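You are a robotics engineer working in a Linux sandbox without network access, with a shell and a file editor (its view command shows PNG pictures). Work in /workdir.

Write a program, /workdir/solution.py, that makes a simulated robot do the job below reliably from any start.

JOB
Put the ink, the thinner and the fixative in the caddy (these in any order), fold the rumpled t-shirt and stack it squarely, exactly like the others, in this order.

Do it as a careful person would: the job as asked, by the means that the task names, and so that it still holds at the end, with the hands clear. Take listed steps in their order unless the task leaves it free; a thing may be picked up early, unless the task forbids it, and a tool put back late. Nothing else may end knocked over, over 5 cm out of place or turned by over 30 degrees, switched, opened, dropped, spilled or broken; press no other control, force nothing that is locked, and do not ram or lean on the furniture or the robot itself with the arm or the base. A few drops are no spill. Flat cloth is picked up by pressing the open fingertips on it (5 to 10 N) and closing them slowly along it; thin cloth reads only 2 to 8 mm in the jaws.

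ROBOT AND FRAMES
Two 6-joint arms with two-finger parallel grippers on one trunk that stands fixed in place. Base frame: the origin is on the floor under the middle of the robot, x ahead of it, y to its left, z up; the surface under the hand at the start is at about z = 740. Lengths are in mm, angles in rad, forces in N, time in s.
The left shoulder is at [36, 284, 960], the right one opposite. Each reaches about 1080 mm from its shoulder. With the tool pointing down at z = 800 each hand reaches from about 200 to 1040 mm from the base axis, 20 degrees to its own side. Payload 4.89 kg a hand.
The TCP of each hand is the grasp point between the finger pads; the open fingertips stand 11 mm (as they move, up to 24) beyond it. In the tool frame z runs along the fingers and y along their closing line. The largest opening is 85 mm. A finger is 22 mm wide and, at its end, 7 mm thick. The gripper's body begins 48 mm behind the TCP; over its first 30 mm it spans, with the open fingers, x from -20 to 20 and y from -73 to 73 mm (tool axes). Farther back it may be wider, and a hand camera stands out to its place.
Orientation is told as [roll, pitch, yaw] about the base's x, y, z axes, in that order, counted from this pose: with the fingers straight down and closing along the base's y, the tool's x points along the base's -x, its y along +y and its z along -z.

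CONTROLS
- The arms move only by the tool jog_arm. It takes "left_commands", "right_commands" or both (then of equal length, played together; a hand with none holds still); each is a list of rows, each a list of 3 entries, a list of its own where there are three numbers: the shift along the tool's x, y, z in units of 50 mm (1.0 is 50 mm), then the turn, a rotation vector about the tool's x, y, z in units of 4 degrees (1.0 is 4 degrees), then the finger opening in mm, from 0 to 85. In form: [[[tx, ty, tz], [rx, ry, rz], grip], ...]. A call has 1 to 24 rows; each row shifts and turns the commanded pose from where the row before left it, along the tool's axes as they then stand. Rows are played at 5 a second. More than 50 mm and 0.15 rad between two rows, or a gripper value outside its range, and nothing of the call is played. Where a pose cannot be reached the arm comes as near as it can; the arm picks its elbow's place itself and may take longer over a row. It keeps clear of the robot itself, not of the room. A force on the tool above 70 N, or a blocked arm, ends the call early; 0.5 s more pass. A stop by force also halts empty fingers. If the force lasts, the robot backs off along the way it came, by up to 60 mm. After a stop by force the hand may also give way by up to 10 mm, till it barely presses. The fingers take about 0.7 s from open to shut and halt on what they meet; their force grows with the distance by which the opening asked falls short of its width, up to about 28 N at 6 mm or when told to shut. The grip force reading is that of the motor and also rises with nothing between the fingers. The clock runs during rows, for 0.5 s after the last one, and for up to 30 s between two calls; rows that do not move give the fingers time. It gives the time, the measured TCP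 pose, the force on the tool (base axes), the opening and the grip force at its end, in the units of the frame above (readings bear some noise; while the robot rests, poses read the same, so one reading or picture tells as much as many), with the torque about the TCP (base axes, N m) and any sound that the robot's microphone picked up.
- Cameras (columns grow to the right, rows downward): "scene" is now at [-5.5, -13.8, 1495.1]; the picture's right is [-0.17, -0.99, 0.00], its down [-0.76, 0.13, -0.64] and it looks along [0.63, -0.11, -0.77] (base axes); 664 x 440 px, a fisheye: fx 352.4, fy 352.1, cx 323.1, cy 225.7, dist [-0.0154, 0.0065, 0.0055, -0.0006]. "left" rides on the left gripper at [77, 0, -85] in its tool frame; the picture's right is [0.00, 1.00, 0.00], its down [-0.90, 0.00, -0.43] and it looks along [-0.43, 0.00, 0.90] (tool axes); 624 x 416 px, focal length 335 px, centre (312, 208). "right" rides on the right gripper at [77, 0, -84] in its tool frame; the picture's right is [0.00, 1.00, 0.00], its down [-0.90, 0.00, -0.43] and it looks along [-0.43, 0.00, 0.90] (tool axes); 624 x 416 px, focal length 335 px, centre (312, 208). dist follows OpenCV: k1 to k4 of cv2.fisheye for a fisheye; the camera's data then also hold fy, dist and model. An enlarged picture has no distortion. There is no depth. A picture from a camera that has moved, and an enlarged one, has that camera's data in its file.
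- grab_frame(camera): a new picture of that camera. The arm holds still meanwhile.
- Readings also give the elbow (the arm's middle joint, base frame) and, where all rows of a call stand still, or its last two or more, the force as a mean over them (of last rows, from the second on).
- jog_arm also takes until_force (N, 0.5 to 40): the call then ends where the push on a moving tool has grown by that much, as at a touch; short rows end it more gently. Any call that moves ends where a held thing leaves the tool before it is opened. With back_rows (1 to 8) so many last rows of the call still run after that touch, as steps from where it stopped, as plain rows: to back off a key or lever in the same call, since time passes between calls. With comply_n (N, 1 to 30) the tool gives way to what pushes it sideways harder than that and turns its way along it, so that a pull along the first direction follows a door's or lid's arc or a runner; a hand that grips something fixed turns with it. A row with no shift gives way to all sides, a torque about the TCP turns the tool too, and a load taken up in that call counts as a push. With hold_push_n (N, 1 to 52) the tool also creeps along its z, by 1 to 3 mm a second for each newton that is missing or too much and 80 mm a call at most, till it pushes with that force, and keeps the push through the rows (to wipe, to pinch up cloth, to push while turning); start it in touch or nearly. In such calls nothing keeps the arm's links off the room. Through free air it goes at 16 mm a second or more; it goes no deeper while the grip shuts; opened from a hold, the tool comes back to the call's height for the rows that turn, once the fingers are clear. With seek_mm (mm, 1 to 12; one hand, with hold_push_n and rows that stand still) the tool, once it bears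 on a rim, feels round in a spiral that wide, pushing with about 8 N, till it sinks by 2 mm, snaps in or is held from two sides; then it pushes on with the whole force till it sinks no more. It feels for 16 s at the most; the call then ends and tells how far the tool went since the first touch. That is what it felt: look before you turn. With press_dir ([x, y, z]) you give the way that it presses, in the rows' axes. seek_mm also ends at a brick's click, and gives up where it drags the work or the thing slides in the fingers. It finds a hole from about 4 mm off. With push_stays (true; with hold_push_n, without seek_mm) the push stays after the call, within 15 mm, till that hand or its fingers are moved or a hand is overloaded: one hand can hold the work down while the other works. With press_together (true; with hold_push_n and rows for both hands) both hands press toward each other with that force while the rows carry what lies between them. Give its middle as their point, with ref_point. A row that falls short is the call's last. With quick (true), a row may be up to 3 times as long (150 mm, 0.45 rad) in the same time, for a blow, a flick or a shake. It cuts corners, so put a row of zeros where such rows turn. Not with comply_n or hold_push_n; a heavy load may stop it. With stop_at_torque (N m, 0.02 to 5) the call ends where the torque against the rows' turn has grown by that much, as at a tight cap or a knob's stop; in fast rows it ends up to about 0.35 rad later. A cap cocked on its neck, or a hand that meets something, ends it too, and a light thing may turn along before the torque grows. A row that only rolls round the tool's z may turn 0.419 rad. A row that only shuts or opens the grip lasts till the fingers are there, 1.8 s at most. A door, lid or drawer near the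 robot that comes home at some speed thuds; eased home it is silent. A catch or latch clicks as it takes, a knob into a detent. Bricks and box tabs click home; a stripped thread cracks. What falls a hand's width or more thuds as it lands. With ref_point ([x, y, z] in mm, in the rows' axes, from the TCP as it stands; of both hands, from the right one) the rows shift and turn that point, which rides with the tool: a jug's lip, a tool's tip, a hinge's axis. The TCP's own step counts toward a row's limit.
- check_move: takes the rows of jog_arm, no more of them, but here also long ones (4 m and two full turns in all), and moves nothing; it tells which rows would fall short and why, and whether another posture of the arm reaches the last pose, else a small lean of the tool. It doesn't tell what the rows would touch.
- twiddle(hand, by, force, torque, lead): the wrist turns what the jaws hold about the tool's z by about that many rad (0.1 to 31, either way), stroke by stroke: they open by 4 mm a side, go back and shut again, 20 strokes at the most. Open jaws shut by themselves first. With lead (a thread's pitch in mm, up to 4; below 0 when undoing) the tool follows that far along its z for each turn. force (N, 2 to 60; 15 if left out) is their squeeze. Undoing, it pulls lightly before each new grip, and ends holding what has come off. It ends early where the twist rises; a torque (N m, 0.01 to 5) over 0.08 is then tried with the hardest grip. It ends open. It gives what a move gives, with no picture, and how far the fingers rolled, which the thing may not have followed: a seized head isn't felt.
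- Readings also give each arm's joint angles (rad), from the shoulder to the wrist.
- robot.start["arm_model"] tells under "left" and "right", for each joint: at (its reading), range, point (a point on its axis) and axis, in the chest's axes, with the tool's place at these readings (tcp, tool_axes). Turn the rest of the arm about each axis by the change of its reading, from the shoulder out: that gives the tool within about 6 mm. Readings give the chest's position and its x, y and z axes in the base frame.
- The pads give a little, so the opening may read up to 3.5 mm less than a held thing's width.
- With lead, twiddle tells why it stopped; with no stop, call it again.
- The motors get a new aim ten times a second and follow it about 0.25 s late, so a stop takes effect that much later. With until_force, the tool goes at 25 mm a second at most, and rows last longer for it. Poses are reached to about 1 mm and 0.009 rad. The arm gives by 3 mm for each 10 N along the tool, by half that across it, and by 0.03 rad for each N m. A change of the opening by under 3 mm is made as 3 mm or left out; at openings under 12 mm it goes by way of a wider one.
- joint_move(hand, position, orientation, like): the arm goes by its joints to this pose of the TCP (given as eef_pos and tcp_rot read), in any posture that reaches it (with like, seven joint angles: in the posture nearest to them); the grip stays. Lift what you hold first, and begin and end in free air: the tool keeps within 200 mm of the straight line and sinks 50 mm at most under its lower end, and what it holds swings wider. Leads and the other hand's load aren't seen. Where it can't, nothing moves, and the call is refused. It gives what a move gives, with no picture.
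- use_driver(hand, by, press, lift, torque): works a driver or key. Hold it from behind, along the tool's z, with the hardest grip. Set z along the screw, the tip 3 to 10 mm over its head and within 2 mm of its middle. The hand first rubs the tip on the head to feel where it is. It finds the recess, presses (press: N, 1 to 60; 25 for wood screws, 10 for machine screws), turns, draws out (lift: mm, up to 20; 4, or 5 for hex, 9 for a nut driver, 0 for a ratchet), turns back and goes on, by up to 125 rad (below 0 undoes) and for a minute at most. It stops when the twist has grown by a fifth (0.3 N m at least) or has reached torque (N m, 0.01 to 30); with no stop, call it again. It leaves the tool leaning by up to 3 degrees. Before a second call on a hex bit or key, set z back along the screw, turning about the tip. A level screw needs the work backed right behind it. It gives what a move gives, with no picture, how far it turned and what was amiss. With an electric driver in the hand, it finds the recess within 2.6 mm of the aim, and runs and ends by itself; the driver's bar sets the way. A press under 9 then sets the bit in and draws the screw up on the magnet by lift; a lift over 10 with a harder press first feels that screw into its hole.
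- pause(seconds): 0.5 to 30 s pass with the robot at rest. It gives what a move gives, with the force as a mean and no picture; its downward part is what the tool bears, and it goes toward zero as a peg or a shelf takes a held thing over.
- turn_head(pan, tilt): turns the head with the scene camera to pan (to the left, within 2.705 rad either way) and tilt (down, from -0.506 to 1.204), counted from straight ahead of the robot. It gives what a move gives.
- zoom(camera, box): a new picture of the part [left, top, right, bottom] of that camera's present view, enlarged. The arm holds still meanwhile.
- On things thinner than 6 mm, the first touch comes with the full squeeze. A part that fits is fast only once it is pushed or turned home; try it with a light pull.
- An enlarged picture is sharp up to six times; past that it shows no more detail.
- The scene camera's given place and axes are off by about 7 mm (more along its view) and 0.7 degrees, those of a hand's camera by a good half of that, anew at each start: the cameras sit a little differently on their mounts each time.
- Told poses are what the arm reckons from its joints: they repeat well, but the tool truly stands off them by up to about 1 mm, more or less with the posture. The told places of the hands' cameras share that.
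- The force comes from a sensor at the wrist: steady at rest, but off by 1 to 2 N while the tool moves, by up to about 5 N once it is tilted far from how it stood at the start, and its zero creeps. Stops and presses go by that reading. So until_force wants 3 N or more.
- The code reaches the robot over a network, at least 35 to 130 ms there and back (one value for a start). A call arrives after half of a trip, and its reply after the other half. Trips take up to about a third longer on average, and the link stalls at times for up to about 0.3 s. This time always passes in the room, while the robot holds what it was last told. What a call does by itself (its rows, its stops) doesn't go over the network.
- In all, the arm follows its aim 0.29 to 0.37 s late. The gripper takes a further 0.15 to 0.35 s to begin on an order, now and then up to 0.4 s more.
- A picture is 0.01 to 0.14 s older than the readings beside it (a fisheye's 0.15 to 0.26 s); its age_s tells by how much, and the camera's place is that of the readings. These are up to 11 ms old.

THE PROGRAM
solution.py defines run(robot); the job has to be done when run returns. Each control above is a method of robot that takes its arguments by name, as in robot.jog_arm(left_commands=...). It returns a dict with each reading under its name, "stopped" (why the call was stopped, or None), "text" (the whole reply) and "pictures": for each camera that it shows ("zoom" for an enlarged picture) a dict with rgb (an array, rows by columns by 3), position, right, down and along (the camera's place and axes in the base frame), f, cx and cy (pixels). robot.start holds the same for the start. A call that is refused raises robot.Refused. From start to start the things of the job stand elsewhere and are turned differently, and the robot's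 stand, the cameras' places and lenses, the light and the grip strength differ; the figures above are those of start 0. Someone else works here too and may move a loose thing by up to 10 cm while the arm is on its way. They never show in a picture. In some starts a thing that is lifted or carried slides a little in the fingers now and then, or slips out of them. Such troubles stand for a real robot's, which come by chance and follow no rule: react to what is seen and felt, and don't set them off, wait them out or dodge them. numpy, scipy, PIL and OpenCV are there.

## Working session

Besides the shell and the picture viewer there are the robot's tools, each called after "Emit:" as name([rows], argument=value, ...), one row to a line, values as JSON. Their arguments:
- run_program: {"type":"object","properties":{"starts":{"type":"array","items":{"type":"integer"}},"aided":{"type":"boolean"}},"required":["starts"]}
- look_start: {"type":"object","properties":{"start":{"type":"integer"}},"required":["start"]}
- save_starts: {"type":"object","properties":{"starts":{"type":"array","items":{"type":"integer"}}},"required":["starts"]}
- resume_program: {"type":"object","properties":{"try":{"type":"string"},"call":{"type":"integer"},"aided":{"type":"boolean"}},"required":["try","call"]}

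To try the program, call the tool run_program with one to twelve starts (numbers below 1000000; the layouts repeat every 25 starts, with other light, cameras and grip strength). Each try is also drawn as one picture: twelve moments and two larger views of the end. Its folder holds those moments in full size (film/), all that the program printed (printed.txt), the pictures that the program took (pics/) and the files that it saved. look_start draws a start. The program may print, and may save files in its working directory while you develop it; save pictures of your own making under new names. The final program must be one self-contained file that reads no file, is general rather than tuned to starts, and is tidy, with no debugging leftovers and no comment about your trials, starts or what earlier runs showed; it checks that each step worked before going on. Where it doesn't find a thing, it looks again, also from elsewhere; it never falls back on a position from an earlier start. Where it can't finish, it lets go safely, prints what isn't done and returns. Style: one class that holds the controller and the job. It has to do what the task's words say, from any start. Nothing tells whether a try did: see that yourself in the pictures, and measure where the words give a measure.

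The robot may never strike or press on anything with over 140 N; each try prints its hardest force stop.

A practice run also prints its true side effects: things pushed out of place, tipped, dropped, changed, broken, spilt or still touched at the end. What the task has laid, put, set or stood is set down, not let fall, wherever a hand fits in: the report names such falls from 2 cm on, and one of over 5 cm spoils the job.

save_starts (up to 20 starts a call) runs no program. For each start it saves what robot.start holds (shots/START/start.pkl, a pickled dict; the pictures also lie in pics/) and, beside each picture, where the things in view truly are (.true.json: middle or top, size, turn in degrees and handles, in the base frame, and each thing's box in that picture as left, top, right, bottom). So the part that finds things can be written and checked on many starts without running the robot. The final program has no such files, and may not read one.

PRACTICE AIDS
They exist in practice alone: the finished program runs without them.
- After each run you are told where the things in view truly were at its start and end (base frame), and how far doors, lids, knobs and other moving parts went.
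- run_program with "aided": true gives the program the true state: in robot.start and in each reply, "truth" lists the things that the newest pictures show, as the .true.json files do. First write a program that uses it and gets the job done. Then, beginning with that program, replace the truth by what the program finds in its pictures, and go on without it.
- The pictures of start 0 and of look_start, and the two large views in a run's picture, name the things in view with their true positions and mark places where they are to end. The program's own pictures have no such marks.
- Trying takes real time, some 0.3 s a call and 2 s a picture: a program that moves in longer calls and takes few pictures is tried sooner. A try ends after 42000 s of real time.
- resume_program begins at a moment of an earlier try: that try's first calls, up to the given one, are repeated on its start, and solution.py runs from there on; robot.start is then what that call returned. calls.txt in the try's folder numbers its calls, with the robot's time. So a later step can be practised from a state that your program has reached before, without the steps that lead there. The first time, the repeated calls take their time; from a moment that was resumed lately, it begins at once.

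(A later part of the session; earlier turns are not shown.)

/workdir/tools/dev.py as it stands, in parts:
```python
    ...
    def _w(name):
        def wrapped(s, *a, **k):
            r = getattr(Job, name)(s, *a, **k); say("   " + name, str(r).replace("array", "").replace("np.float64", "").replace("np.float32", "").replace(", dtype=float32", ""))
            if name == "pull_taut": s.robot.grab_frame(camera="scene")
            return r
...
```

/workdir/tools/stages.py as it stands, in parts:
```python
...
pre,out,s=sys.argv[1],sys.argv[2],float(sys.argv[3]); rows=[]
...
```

View /workdir/view/a.png

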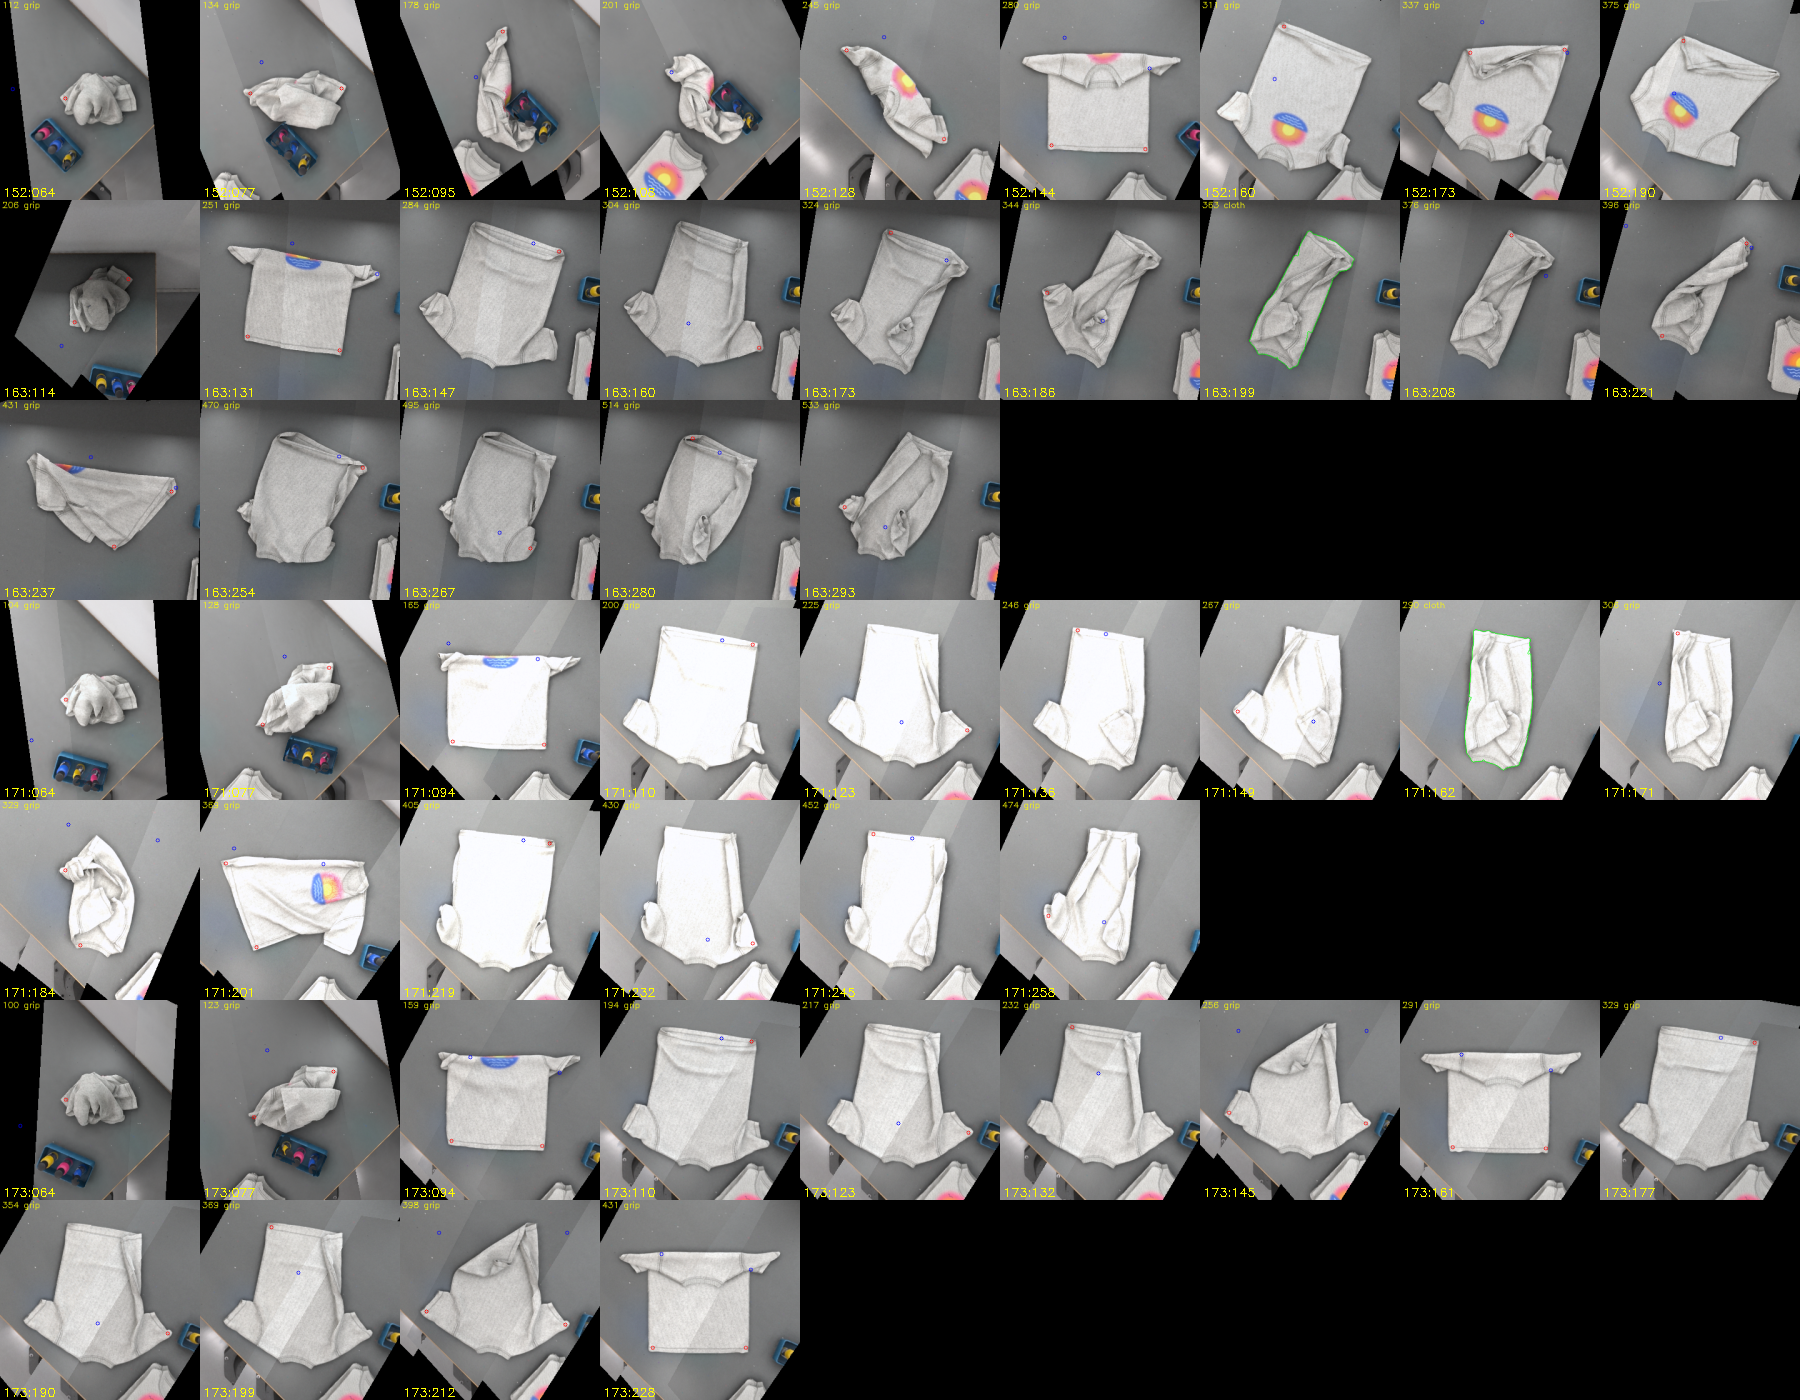

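```bash
cd /workdir && f(){ sed 's/array//g; s/np.float64//g; s/F\[[^]]*\]//g' | cut -c1-${1:-230}; }; echo 152; sed -n '/^84 /,/^88 /p;/^160 /,/^162 /p' runs/016_start152/log.txt | f; echo 171; sed -n '/^16[12] /,/SETBACK/p' runs/016_start171/log.txt | f | head -12;  grep -E "PIC.*neck" runs/016_start171/log.txt | sed -n 7,9p | f 330; grep collar_lane runs/016_start171/log.txt | tr '\n' ' '; echo; echo 173; sed -n '/^123 /,/SETBACK/p' runs/016_start173/log.txt | f | head; grep -E "fold_place" runs/016_start173/log.txt | f; echo 166; sed -n '/^199 /,/^212 /p' runs/016_start166/log.txt | f
```

```text
152
84 t=159.1 r=2435 flatten/spread/pull_taut n3  | l [ 846  209 1231   21   -5  -42]  w3.2 g2 | r [ 868 -246 1230   22    3  -87]  w3.9 g10  STOP stopped in row 3 (right hand): the force on the tool changed by as much as was asked; 
   pull_taut 433.69344351801976
85 t=159.1 flatten/spread PIC 20 scene {'own_corners': [[931, -343, 754], [892, -356, 920], [868, -253, 1229], [905, -157, 761]], 'neck': [899, -276, 988], 'top_z': 1241, 'lies_open': 0.13, 'centre': [876, -239, 962], 'size': None
86 t=164.7 r=2624 flatten/spread/carry_on/carry n23  | l [997 329 746   7   0 -45]  w0.0 g22 | r [ 997 -103  748   18    3  -89]  w3.7 g10   
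!!! SETBACK the cloth slipped out ['flatten', 'spread', 'carry_on', 'carry']
Setback: the cloth slipped out
87 t=166.5 r=2697 flatten/recover/let_go n1  | l [997 329 747   7   0 -45]  w43.7 g0 | r [ 997 -102  749   18    4  -89]  w43.7 g0   
88 t=167.9 r=2739 flatten/recover/let_go n3  | l [983 328 869   7   0 -45]  w43.7 g0 | r [ 958 -110  869   18    3  -89]  w43.7 g0   
160 t=311.4 flatten/look_at_shirt/survey/picture PIC 38 left 
   cloth True [850.7 181.1] ('area', 143044, 'rect', ([442. , 436.1]), 'print', (7760.0))
   find_hem [([1100.,  232.]), ([982., -50.])]
   centred (([640.5, 265.6]), ([ 0.9, -0.4]))
   flat_frame (([640.5, 265.6]), ([ 0.9, -0.4]))
   work_place (([816., 378.]), ([ 0., -1.]))
   fold_place (([816., 378.]), ([ 0., -1.]))
   plan {'left': ([1084.7,  231. ])} -> {'left': ([917.2, 260.5, 748. ,   0. ,  -0. ])}
   room 25 {'left': ([1085.,  231.,  740.,    0.,   -0.,    2.,    0.])}
161 t=317.6 r=5835 flatten/fetch/grasp/travel n15  | l [995 235 870  34  -1   2]  w36.3 g0 | r [ 431 -450 1080    0    0   60]  w32.4 g0   
162 t=319.2 r=5847 flatten/fetch/grasp/pinch n4  | l [1085  231  748   34   -1    2]  w36.3 g0   
171
161 t=290.1 r=3966 fold_sides/fold_flap/look_at_shirt/survey/travel n5  | l [ 764  -56 1081    6   -3 -113]  w60.1 g0 | r [ 430 -450 1080    0    0   60]  w32.3 g0   
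162 t=290.1 fold_sides/fold_flap/look_at_shirt/survey/picture PIC 39 left 
   cloth True [829.5  83.8] ('area', 81652, 'rect', ([442.3, 209.3]), 'print', (0.0))
   collar_lane 4.0
   centred (([604. , 101.1]), ([ 1. , -0.1]))
   collar_lane 20.0
!!! SETBACK the collar is off the middle ['fold_and_stack', 'fold_sides', 'demand']
119 t=220.5 fold_sides/fold_flap/look_at_shirt/survey/picture PIC 28 left {'own_corners': [[1056, 199, 747], [1009, 52, 757], [710, -117, 749], [737, 332, 748]], 'neck': [616, 110, 744], 'top_z': 767, 'lies_open': 0.84, 'centre': [815, 98, 745], 'size': None, 'yaw': None}
132 t=242.7 fold_sides/fold_flap/look_at_shirt/survey/picture PIC 31 left {'own_corners': [[1056, 199, 747], [1006, 54, 756], [742, 116, 755], [737, 332, 748]], 'neck': [616, 108, 743], 'top_z': 765, 'lies_open': 0.77, 'centre': [817, 111, 745], 'size': None, 'yaw': None}
145 t=263.7 fold_sides/fold_flap/look_at_shirt/survey/picture PIC 34 left {'own_corners': [[1047, 106, 748], [1006, 59, 755], [747, 116, 755], [773, 324, 748]], 'neck': [624, 116, 744], 'top_z': 770, 'lies_open': 0.69, 'centre': [824, 107, 746], 'size': None, 'yaw': None}
   collar_lane 24.0    collar_lane -6.0    collar_lane 0.0    collar_lane 0.0    collar_lane 0.0    collar_lane 10.0    collar_lane 0.0    collar_lane 4.0    collar_lane 20.0    collar_lane 18.0    collar_lane -4.0    collar_lane 0.0    collar_lane -4.0    collar_lane 0.0    collar_lane 4.0    collar_lane 0.0 
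173
123 t=217.6 fold_sides/fold_flap/look_at_shirt/survey/picture PIC 30 left 
   cloth True [753.5  19. ] ('area', 131128, 'rect', ([453.5, 448.5]), 'print', (0.0))
   collar_lane 2.0
   collar_lane 0.0
   plan {'left': ([ 647.7, -201. ])} -> {'left': ([676.9,  23.7, 763. ,  -4.5, -34.7])}
   room -3 {'right': ([ 648., -201.,  740.,   -0.,   -0.,   33.,    0.])}
!!! SETBACK no room for the hands ['fold_and_stack', 'fold_sides', 'fold_flap', 'grasp', 'grasp', 'best_tracks']
   fold_place (([508.,  56.]), ([ 1. , -0.2]))
   fold_place (([508.,  56.]), ([ 1. , -0.2]))
   fold_place (([508.,  56.]), ([ 1. , -0.2]))
166
199 t=378.6 r=5126 stack/grasp/pinch n6  | l [ 606  207  748  -10  -14 -125]  w50.7 g2 | r [521  85 749  10  15  55]  w50.4 g0   
200 t=380.7 r=5232 stack/grasp/pinch n1  | l [ 606  206  747  -10  -14 -125]  w0.8 g24 | r [521  85 749  10  15  55]  w7.3 g24   
201 t=381.6 r=5275 stack/grasp/pinch n1  | l [ 605  206  756  -10  -14 -125]  w0.8 g24 | r [521  85 758  10  15  55]  w6.8 g23   
202 t=387.0 r=5546 stack/carry n19  | l [ 560 -128 1029    1  -18  -88]  w0.5 g24 | r [ 565 -278 1029    0   18   92]  w6.5 g23   
!!! SETBACK the cloth slipped out ['fold_and_stack', 'stack', 'carry']
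Setback: the cloth slipped out
   work_place (([382., 420.]), ([-0.3,  1. ]))
203 t=388.8 r=5654 recover/trail n1  | l [ 559 -127 1029    1  -18  -88]  w36.4 g0   
204 t=393.6 r=5880 recover/trail/travel n16  | l [ 431  559 1081    0    0  -60]  w36.4 g0 | r [ 565 -278 1028    0   18   92]  w6.5 g24   
205 t=399.1 r=6059 recover/trail/carry_on/carry n24  | r [415 290 926   0   0  92]  w6.5 g24   
206 t=400.8 r=6123 recover/trail/carry_on/carry n5  | r [380 421 752   0   0  92]  w6.5 g24 gap47  
207 t=403.2 r=6216 recover/trail/let_go n1  | r [381 421 753   0   0  92]  w31.7 g0 gap48  
208 t=404.5 r=6254 recover/trail/let_go n3  | r [380 421 868   0   1  92]  w31.7 g0 gap56  
   work_place (([368., 280.]), ([ 0.9, -0.5]))
   fold_place (([368., 280.]), ([ 0.9, -0.5]))
209 t=410.1 r=6271 flatten/look_at_shirt/overview/travel n20  | l [ 430  561 1081    0    0  -60]  w36.4 g0 | r [ 429 -450 1081    0    0   60]  w31.7 g0   
211 t=411.1 flatten/look_at_shirt/overview/picture PIC 47 scene {'own_corners': [[437, 237, 742], [369, 309, 747], [445, 343, 786], [484, 275, 741]], 'neck': [392, 241, 752], 'top_z': 794, 'lies_open': 0.26, 'centre': [415, 340, 7
   cloth True [435.4 362.4] ('area', 47748, 'rect', ([296.5, 207.1]), 'print', (3632.0))
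212 t=413.6 r=6283 flatten/look_at_shirt/survey/travel n6  | l [ 432  419 1081    0    0 -101]  w60.3 g0 | r [ 431 -450 1081    0    0   60]  w31.7 g0   
```

```bash
cd /workdir && WIDE=2 python3 tools/stages.py 014 s4 1.7 105 110 118 2>&1 | tail -3; python3 tools/stages.py 016 s5 1.7 171:0 163:0 2>&1 | tail -3; python3 -c "
import cv2,numpy as np
a=[cv2.imread('/workdir/view/%s.png'%n) for n in ('s4','s5')]; w=max(x.shape[1] for x in a); cv2.imwrite('/workdir/view/s6.png',np.vstack([cv2.copyMakeBorder(x,0,0,0,w-x.shape[1],0) for x in a]))"
```

```text
(no output)
```

```bash
cd /workdir; wc -l src/*.py tools/*
```

```text
   316 src/1_motion.py
   238 src/2_vision.py
   176 src/3_bottles.py
   574 src/4_shirt.py
     3 tools/build.sh
    20 tools/cam.py
    24 tools/collar.py
    99 tools/dev.py
    11 tools/ends.py
    44 tools/fake.py
     7 tools/fault.py
    47 tools/feas.py
    12 tools/final.py
    23 tools/folds.py
    20 tools/heights.py
     8 tools/lay.py
    21 tools/maps.py
     5 tools/mapsall.sh
     9 tools/mont.py
    27 tools/probe.py
    10 tools/sheet.py
    13 tools/show.py
    10 tools/side.py
     3 tools/sig.py
   128 tools/sim.py
     2 tools/simall.sh
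    24 tools/stages.py
    14 tools/tops.py
    17 tools/trail.py
    53 tools/vt.py
  1958 total
```

```bash
cd /workdir; cat src/1_motion.py
```

```text
"""Puts three bottles in a caddy, then folds a rumpled t-shirt and stacks it on the pile of folded ones.

Lengths are in mm, angles in degrees.
A pose is [x, y, z, lean x, lean y, yaw, opening]: where the shut fingertips are, which way and how far the fingers
lean off the vertical, and their turn. A track is a list of poses; tracks of the two hands are played in step.
A frame is (origin, axis) on the table; a point in it is (along the axis, to the left of it).
A box is (frame, half sizes, height of its top).
"""
import itertools

import cv2
import numpy as np
from scipy import ndimage
from scipy.spatial import cKDTree
from scipy.spatial.transform import Rotation

TABLE, TABLE_DEPTH, HOVER = 740.0, 797.0, 870.0
SIDE = {"left": 1, "right": -1}
BASE = {hand: np.array([60.0, 420.0 * side]) for hand, side in SIDE.items()}
REST = {"left": np.array([430.0, 560, 1080, 0, 0, -60, 36]), "right": np.array([430.0, -450, 1080, 0, 0, 60, 36])}
DOWN = np.diag([-1.0, 1.0, -1.0])
UP = np.array([0.0, 0.0, 1.0])
FINGERTIP = 24.0

CELL = 2.0
GRID = np.stack(np.meshgrid(np.arange(100, 1400, CELL), np.arange(-750, 950, CELL), indexing="ij"), -1)
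BOTTLE_HUES = {"ink": (315, 368), "thinner": (36, 66), "fixative": (216, 250)}
CADDY_HUES = (180, 213)
PANS = (-0.05, -0.4, 0.35)
NARROW, WIDE = (-150, 0), (-300, -110, 80)
BOTTLE_GRIP = TABLE + 36
TIME_LIMIT = 900.0
STACK_TOLERANCE = 24.0
ROLLS = (35, 18, 0)

# Half of the flat shirt, from the collar to the hem, and the size that it is folded to.
SHIRT = np.array([(0, 55), (30, 100), (60, 145), (112, 230), (185, 195), (230, 156), (445, 156)], float)
FOLDED_LENGTH, FOLDED_HALF_WIDTH, HEM_HALF_WIDTH = 221.0, 91.0, 82.0


def way(angle):
    return np.stack([np.cos(np.radians(angle)), np.sin(np.radians(angle))], -1)


def bearing(vector):
    return np.degrees(np.arctan2(vector[..., 1], vector[..., 0]))


def length(vector):
    return np.linalg.norm(vector, axis=-1)


def unit(vector):
    return vector / max(length(vector), 1e-9)


def left_of(vector):
    return np.stack([-vector[..., 1], vector[..., 0]], -1)


def wrap(angle, period=360):
    return (angle + period / 2) % period - period / 2


def place(frame, along, across=0.0):
    return frame[0] + along * frame[1] + across * left_of(frame[1])


def local(frame, points):
    return (points - frame[0]) @ frame[1], (points - frame[0]) @ left_of(frame[1])


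class Job:
    """The two-arm controller and the job. A step that fails raises RuntimeError and is taken up again by its caller."""

    def __init__(self, robot):
        self.robot = robot
        self.state = robot.start
        self.setbacks = (RuntimeError, ValueError, robot.Refused)
        self.opening = {hand: 85.0 for hand in SIDE}
        self.boxes = {}
        self.table = self.pile = None
        self.cloth = self.outline = self.cloth_tree = self.cloth_centre = None
        self.print_area = 0.0

    # ---------------------------------------------------------------- the arms

    @staticmethod
    def pose(point, z, yaw, opening, lean=(0.0, 0.0)):
        return np.array([point[0], point[1], z, lean[0], lean[1], yaw, opening], float)

    @staticmethod
    def altered(pose, z=None, opening=None):
        return np.array([*pose[:2], pose[2] if z is None else z, *pose[3:6], pose[6] if opening is None else opening])

    @staticmethod
    def axes(pose):
        """The tool's axes, as columns."""
        lean = cv2.Rodrigues(np.radians([pose[4], -pose[3], 0.0]))[0]
        return lean @ cv2.Rodrigues(np.radians([0.0, 0.0, pose[5]]))[0] @ DOWN

    def backed(self, pose):
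        """The pose drawn back along its fingers, to above all things on the table."""
        fingers = self.axes(pose)[:, 2]
        return pose + np.append(fingers * max(HOVER - pose[2], 0) / fingers[2], np.zeros(4))

    def where(self, hand):
        """The measured pose, with its yaw counted the way the wrist is wound."""
        axes = Rotation.from_euler("xyz", self.state[hand + "_tcp_rot"]).as_matrix() @ DOWN
        tip = np.array(self.state[hand + "_eef_pos"]) + FINGERTIP * axes[:, 2]
        lean = unit(axes[:2, 2]) * np.degrees(np.arccos(min(-axes[2, 2], 1.0)))
        turn = self.axes(self.pose(tip, 0, 0, 0, lean)).T @ axes
        joints = np.degrees(self.state[hand + "_joint angles"])
        wound = SIDE[hand] * (joints[6] - joints[0])
        return self.pose(tip, tip[2], wound + wrap(-bearing(turn[:2, 0]) - wound), self.opening[hand], lean)

    def posture(self, hand, pose):
        """The tool's axes, the arm's forward direction, shoulder to forearm's end, and the wrist's roll."""
        axes = self.axes(pose)
        wrist = pose[:3] - (242 + FINGERTIP) * axes[:, 2] - [*BASE[hand], 960]
        heading = bearing(wrist) + SIDE[hand] * np.degrees(np.arcsin(134 / max(length(wrist[:2]), 140)))
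        ahead = np.append(way(heading), 0)
        (x, y, z), (ax, ay, _) = axes[:, 2], ahead
        link = unit(np.array([-z * ax, -z * ay, x * ax + y * ay]))
        forearm_end = wrist - 100 * link
        roll = bearing(-(link @ axes))
        roll += 360 * np.round((pose[5] - heading - roll) / 360)
        return axes, ahead, np.array([forearm_end @ ahead, forearm_end[2]]), roll

    def fit(self, hand, pose):
        """The pose with the extra lean that the arm needs to reach it, and a yaw that the wrist can give."""
        def strain(trial):
            forward, up = self.posture(hand, trial)[2]
            span = np.hypot(max(forward, 0), up)
            return span - np.clip(span, 160, 803)

        sign = np.sign(strain(pose))
        if sign:
            lean = self.pose((0, 0), 0, 0, 0, sign * way(bearing(pose[:2] - BASE[hand]) + 8 * SIDE[hand]))
            low, high = 0.0, 66.0
            for _ in range(8):
                middle = (low + high) / 2
                low, high = (middle, high) if sign * strain(pose + middle * lean) > 0 else (low, middle)
            pose = pose + high * lean
        roll = self.posture(hand, pose)[3]
        return pose - self.pose((0, 0), 0, roll - np.clip(roll, -168, 168), 0)

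    def body(self, hand, pose):
        """Balls (x, y, z, radius) that cover the arm; the first thirty are the upper arm, the last ten the fingers."""
        axes, ahead, reach, _ = self.posture(hand, pose)
        x, y, z = axes.T
        span = np.clip(length(reach), 40, 816)
        raised = bearing(reach) + np.degrees(np.arccos((425 ** 2 + span ** 2 - 392 ** 2) / (850 * span)))
        shoulder = np.append(BASE[hand], 960)
        elbow, forearm_end = (shoulder + a * ahead + b * UP for a, b in (425 * way(raised), reach))
        inward = -SIDE[hand] * np.append(left_of(ahead), 0)
        tcp = pose[:3] - FINGERTIP * z
        wrist = tcp - 242 * z
        links = [(shoulder + 136 * inward, shoulder + 136 * inward + 0.1 * (elbow - shoulder), 86),
                 (shoulder + 138 * inward, elbow + 138 * inward, 62),
                 (elbow + 80 * inward, elbow + 155 * inward - 0.1 * (elbow - shoulder), 96),
                 (elbow, forearm_end, 62), (forearm_end, forearm_end + 144 * inward, 50),
                 (forearm_end + 134 * inward, wrist, 48),
                 (wrist - 20 * z, tcp - 100 * z, 45), (tcp - 65 * z + 40 * y, tcp - 65 * z - 40 * y, 24),
                 (tcp - 95 * z + 60 * x, tcp - 95 * z + 85 * x, 25), (tcp - 110 * z - 30 * x, tcp - 110 * z - 50 * x, 22),
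                 (tcp - 50 * z, tcp + 14 * z, 16)]
        ends = np.array([[[*a, radius], [*b, radius]] for a, b, radius in links])
        share = np.linspace(0, 1, 10)[:, None]
        return (ends[:, :1] * (1 - share) + ends[:, 1:] * share).reshape(-1, 4)

    @staticmethod
    def gap(first, second):
        return (length(first[:, None, :3] - second[:, :3]) - first[:, None, 3] - second[:, 3]).min()

    @staticmethod
    def off_box(box, points):
        """Level distance from a box; below zero inside it."""
        along, across = np.abs(local(box[0], points)) - np.reshape(box[1], (2,) + (1,) * (np.ndim(points) - 1))
        return np.hypot(np.maximum(along, 0), np.maximum(across, 0)) + np.minimum(np.maximum(along, across), 0)

    def wall_room(self, body):
        """How far an arm keeps off the wall behind the table."""
        return TABLE_DEPTH - (local(self.table, body[:, :2])[0] + body[:, 3]).max() if self.table else np.inf

    def headroom(self, body):
        """How far an arm, its fingers aside, keeps off the wall, the table and the things on it."""
        balls = body[:-10]
        room = balls[:, 2] - TABLE
        for box in self.boxes.values():
            room = np.minimum(room, np.hypot(np.maximum(self.off_box(box, balls[:, :2]), 0),
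                                             np.maximum(balls[:, 2] - box[2], 0)))
        return min((room - balls[:, 3]).min(), self.wall_room(body))

    def clearance(self, poses):
        """How far the arms keep off each other and off the wall."""
        bodies = [self.body(hand, poses[hand]) for hand in SIDE]
        return min(self.gap(*bodies), *map(self.wall_room, bodies))

    def row(self, start, goal):
        before, after = self.axes(start), self.axes(goal)
        shift = goal[:3] - start[:3] - FINGERTIP * (after - before)[:, 2]
        return shift @ before, cv2.Rodrigues(before.T @ after)[0].ravel()

    def move(self, tracks, step=45.0, **options):
        """Leads the hands through their tracks; tells whether they got there."""
        now = {hand: self.where(hand) for hand in SIDE}
        rows, aims = {hand: [] for hand in tracks}, []
        least_gap = min(self.clearance(now) - 5, 0)
        for goals in zip(*tracks.values()):
            goals = {hand: self.fit(hand, goal) for hand, goal in zip(tracks, goals)}
            count, excess = 0, np.inf
            while excess > 1:
                count = max(count + 1, int(np.ceil(count * min(excess, 60))))
                if count > 150:
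                    raise RuntimeError("no smooth way for the arm")
                legs = {hand: [now[hand]] + [self.fit(hand, pose) for pose in np.linspace(now[hand], goal, count + 1)[1:]]
                        for hand, goal in goals.items()}
                steps = {hand: [self.row(a, b) for a, b in zip(leg, leg[1:])] for hand, leg in legs.items()}
                excess = max(max(length(shift) / step, length(turn) / 0.14)
                             for leg in steps.values() for shift, turn in leg)
            for index in range(count, 0, -2):
                if self.clearance({**now, **{hand: leg[index] for hand, leg in legs.items()}}) < least_gap:
                    raise RuntimeError("an arm would meet the other or the wall")
            aims += list(zip(*legs.values()))[1:]
            for hand, goal in goals.items():
                rows[hand] += [[(shift / 50).tolist(), (np.degrees(turn) / 4).tolist(), float(goal[6])]
                               for shift, turn in steps[hand]]
                now[hand] = legs[hand][-1]
        for first in range(0, len(aims), 24):
            self.play({hand: rows[hand][first:first + 24] for hand in rows}, **options)
            misses = [length(self.where(hand)[:3] - aim[:3]) for hand, aim in zip(rows, aims[:first + 24][-1])]
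            if self.state["stopped"] or max(misses) > 20:
                return False
        return True

    def play(self, rows, **options):
        self.state = self.robot.jog_arm(**{hand + "_commands": rows[hand] for hand in rows}, **options)
        self.opening.update({hand: rows[hand][-1][2] for hand in rows})

    def fingers(self, hands, opening, rows=1, **options):
        self.play({hand: [[[0, 0, 0], [0, 0, 0], float(opening)]] * rows for hand in hands}, **options)

    def width(self, hand):
        return self.state[hand + "_gripper_width"]

    def travel(self, goals):
        """Takes hands through the air to their goals, and the others to rest, by a route that keeps the arms apart."""
        now = {hand: self.where(hand) for hand in SIDE}
        low = {hand: [self.backed(pose)] for hand, pose in now.items() if pose[2] < HOVER - 15}
        if low:
            self.move(low)
            now = {hand: self.where(hand) for hand in SIDE}
        rest = {hand: self.altered(REST[hand], opening=self.opening[hand]) for hand in SIDE}
        goals = {hand: self.fit(hand, goal) for hand, goal in goals.items()}
        end = {**rest, **goals}

        def least_gap(route):
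            return min(self.clearance({hand: self.fit(hand, a[hand] + share * (b[hand] - a[hand])) for hand in SIDE})
                       for a, b in zip([now] + route, route) for share in np.linspace(0.1, 1, 8))

        routes = [[end]] + [[{**now, hand: end[hand]}, end] for hand in SIDE]
        routes += [[{**now, first: rest[first]}, {**end, first: rest[first]}, end] for first in SIDE] + [[rest, end]]
        enough = min(40, self.clearance(end) - 5, self.clearance(now) - 5)
        route = next((route for route in routes if least_gap(route) >= enough), None) or max(routes, key=least_gap)
        if not self.move({hand: [stage[hand] for stage in route] for hand in SIDE}):
            raise RuntimeError("an arm was stopped on its way")

    def choose(self, options, twists=(0,)):
        """Of several sets of tracks, each with the cameras on either side, the best one, and the room that it leaves."""
        best, best_score, best_room = None, -np.inf, None
        for tracks in options:
            choices = []
            for hand, track in tracks.items():
                unturned = self.posture(hand, self.fit(hand, self.pose(track[0], track[0][2], 0, 0, track[0][3:5])))[3]
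                roll = wrap(track[0][5] + unturned, 180)
                turns = np.array([roll, roll - np.copysign(180, roll)]) - unturned - track[0][5]
                choices.append([self.rated(hand, track, turn, twist) for turn in turns for twist in twists])
            for chosen in itertools.product(*choices):
                room = min(choice["room"] for choice in chosen)
                cost = sum(choice["cost"] for choice in chosen)
                if len(chosen) == 2 and min(room, 30) - cost > best_score:
                    room = min(room, *map(self.gap, chosen[0]["bodies"], chosen[1]["bodies"]))
                score = min(room, 30) + 5 * min(room - 8, 0) - cost
                if score > best_score:
                    best, best_score, best_room = dict(zip(tracks, (choice["track"] for choice in chosen))), score, room
            if best_score > 22:
                break
        return best, best_room

    def best_tracks(self, options, twists=(0,)):
        tracks, room = self.choose(options, twists)
        if room < 3:
            raise RuntimeError("no room for the hands")
        return tracks

    def rated(self, hand, track, turn, twist):
        """A track twisted so that both fingertips meet the table at its start, with its room and its drawbacks."""
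        turned = np.array(track)
        for twist in twist + np.array(sorted(range(-90, 91, 5), key=abs)):
            turned[:, 5] = np.array(track)[:, 5] + turn + twist
            slope = abs(self.axes(self.fit(hand, turned[0]))[2, 1])
            if slope < 0.09:
                break
        fitted = np.array([self.fit(hand, pose) for pose in turned])
        bodies = [self.body(hand, pose) for pose in (self.backed(fitted[0]), *fitted, self.backed(fitted[-1]))]
        unwound, lean = np.abs(fitted[:, 5] - turned[:, 5]), length(fitted[0, 3:5])
        cost = unwound[0] + 0.3 * unwound.max() + 0.01 * abs(turned[0, 5] - REST[hand][5]) + 0.15 * (abs(twist) + lean)
        room = min(*map(self.headroom, bodies), 5 * (62 - length(fitted[:, 3:5]).max()), 400 * (0.25 - slope))
        return {"track": list(turned), "bodies": bodies, "room": room, "cost": cost}

    def lean_needed(self, hand, points, z):
        """The lean with which a hand reaches these points at a height; large where it can't."""
        ranges = np.arange(600, 1101, 25.0)
        leans = [length(self.fit("left", self.pose(BASE["left"] + [r, 0], z, 0, 0))[3:5]) for r in ranges]
        distance = length(points - BASE[hand])
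        return np.interp(distance, ranges, leans) + np.maximum(distance - 1050, 0) + np.maximum(280 - distance, 0)
```

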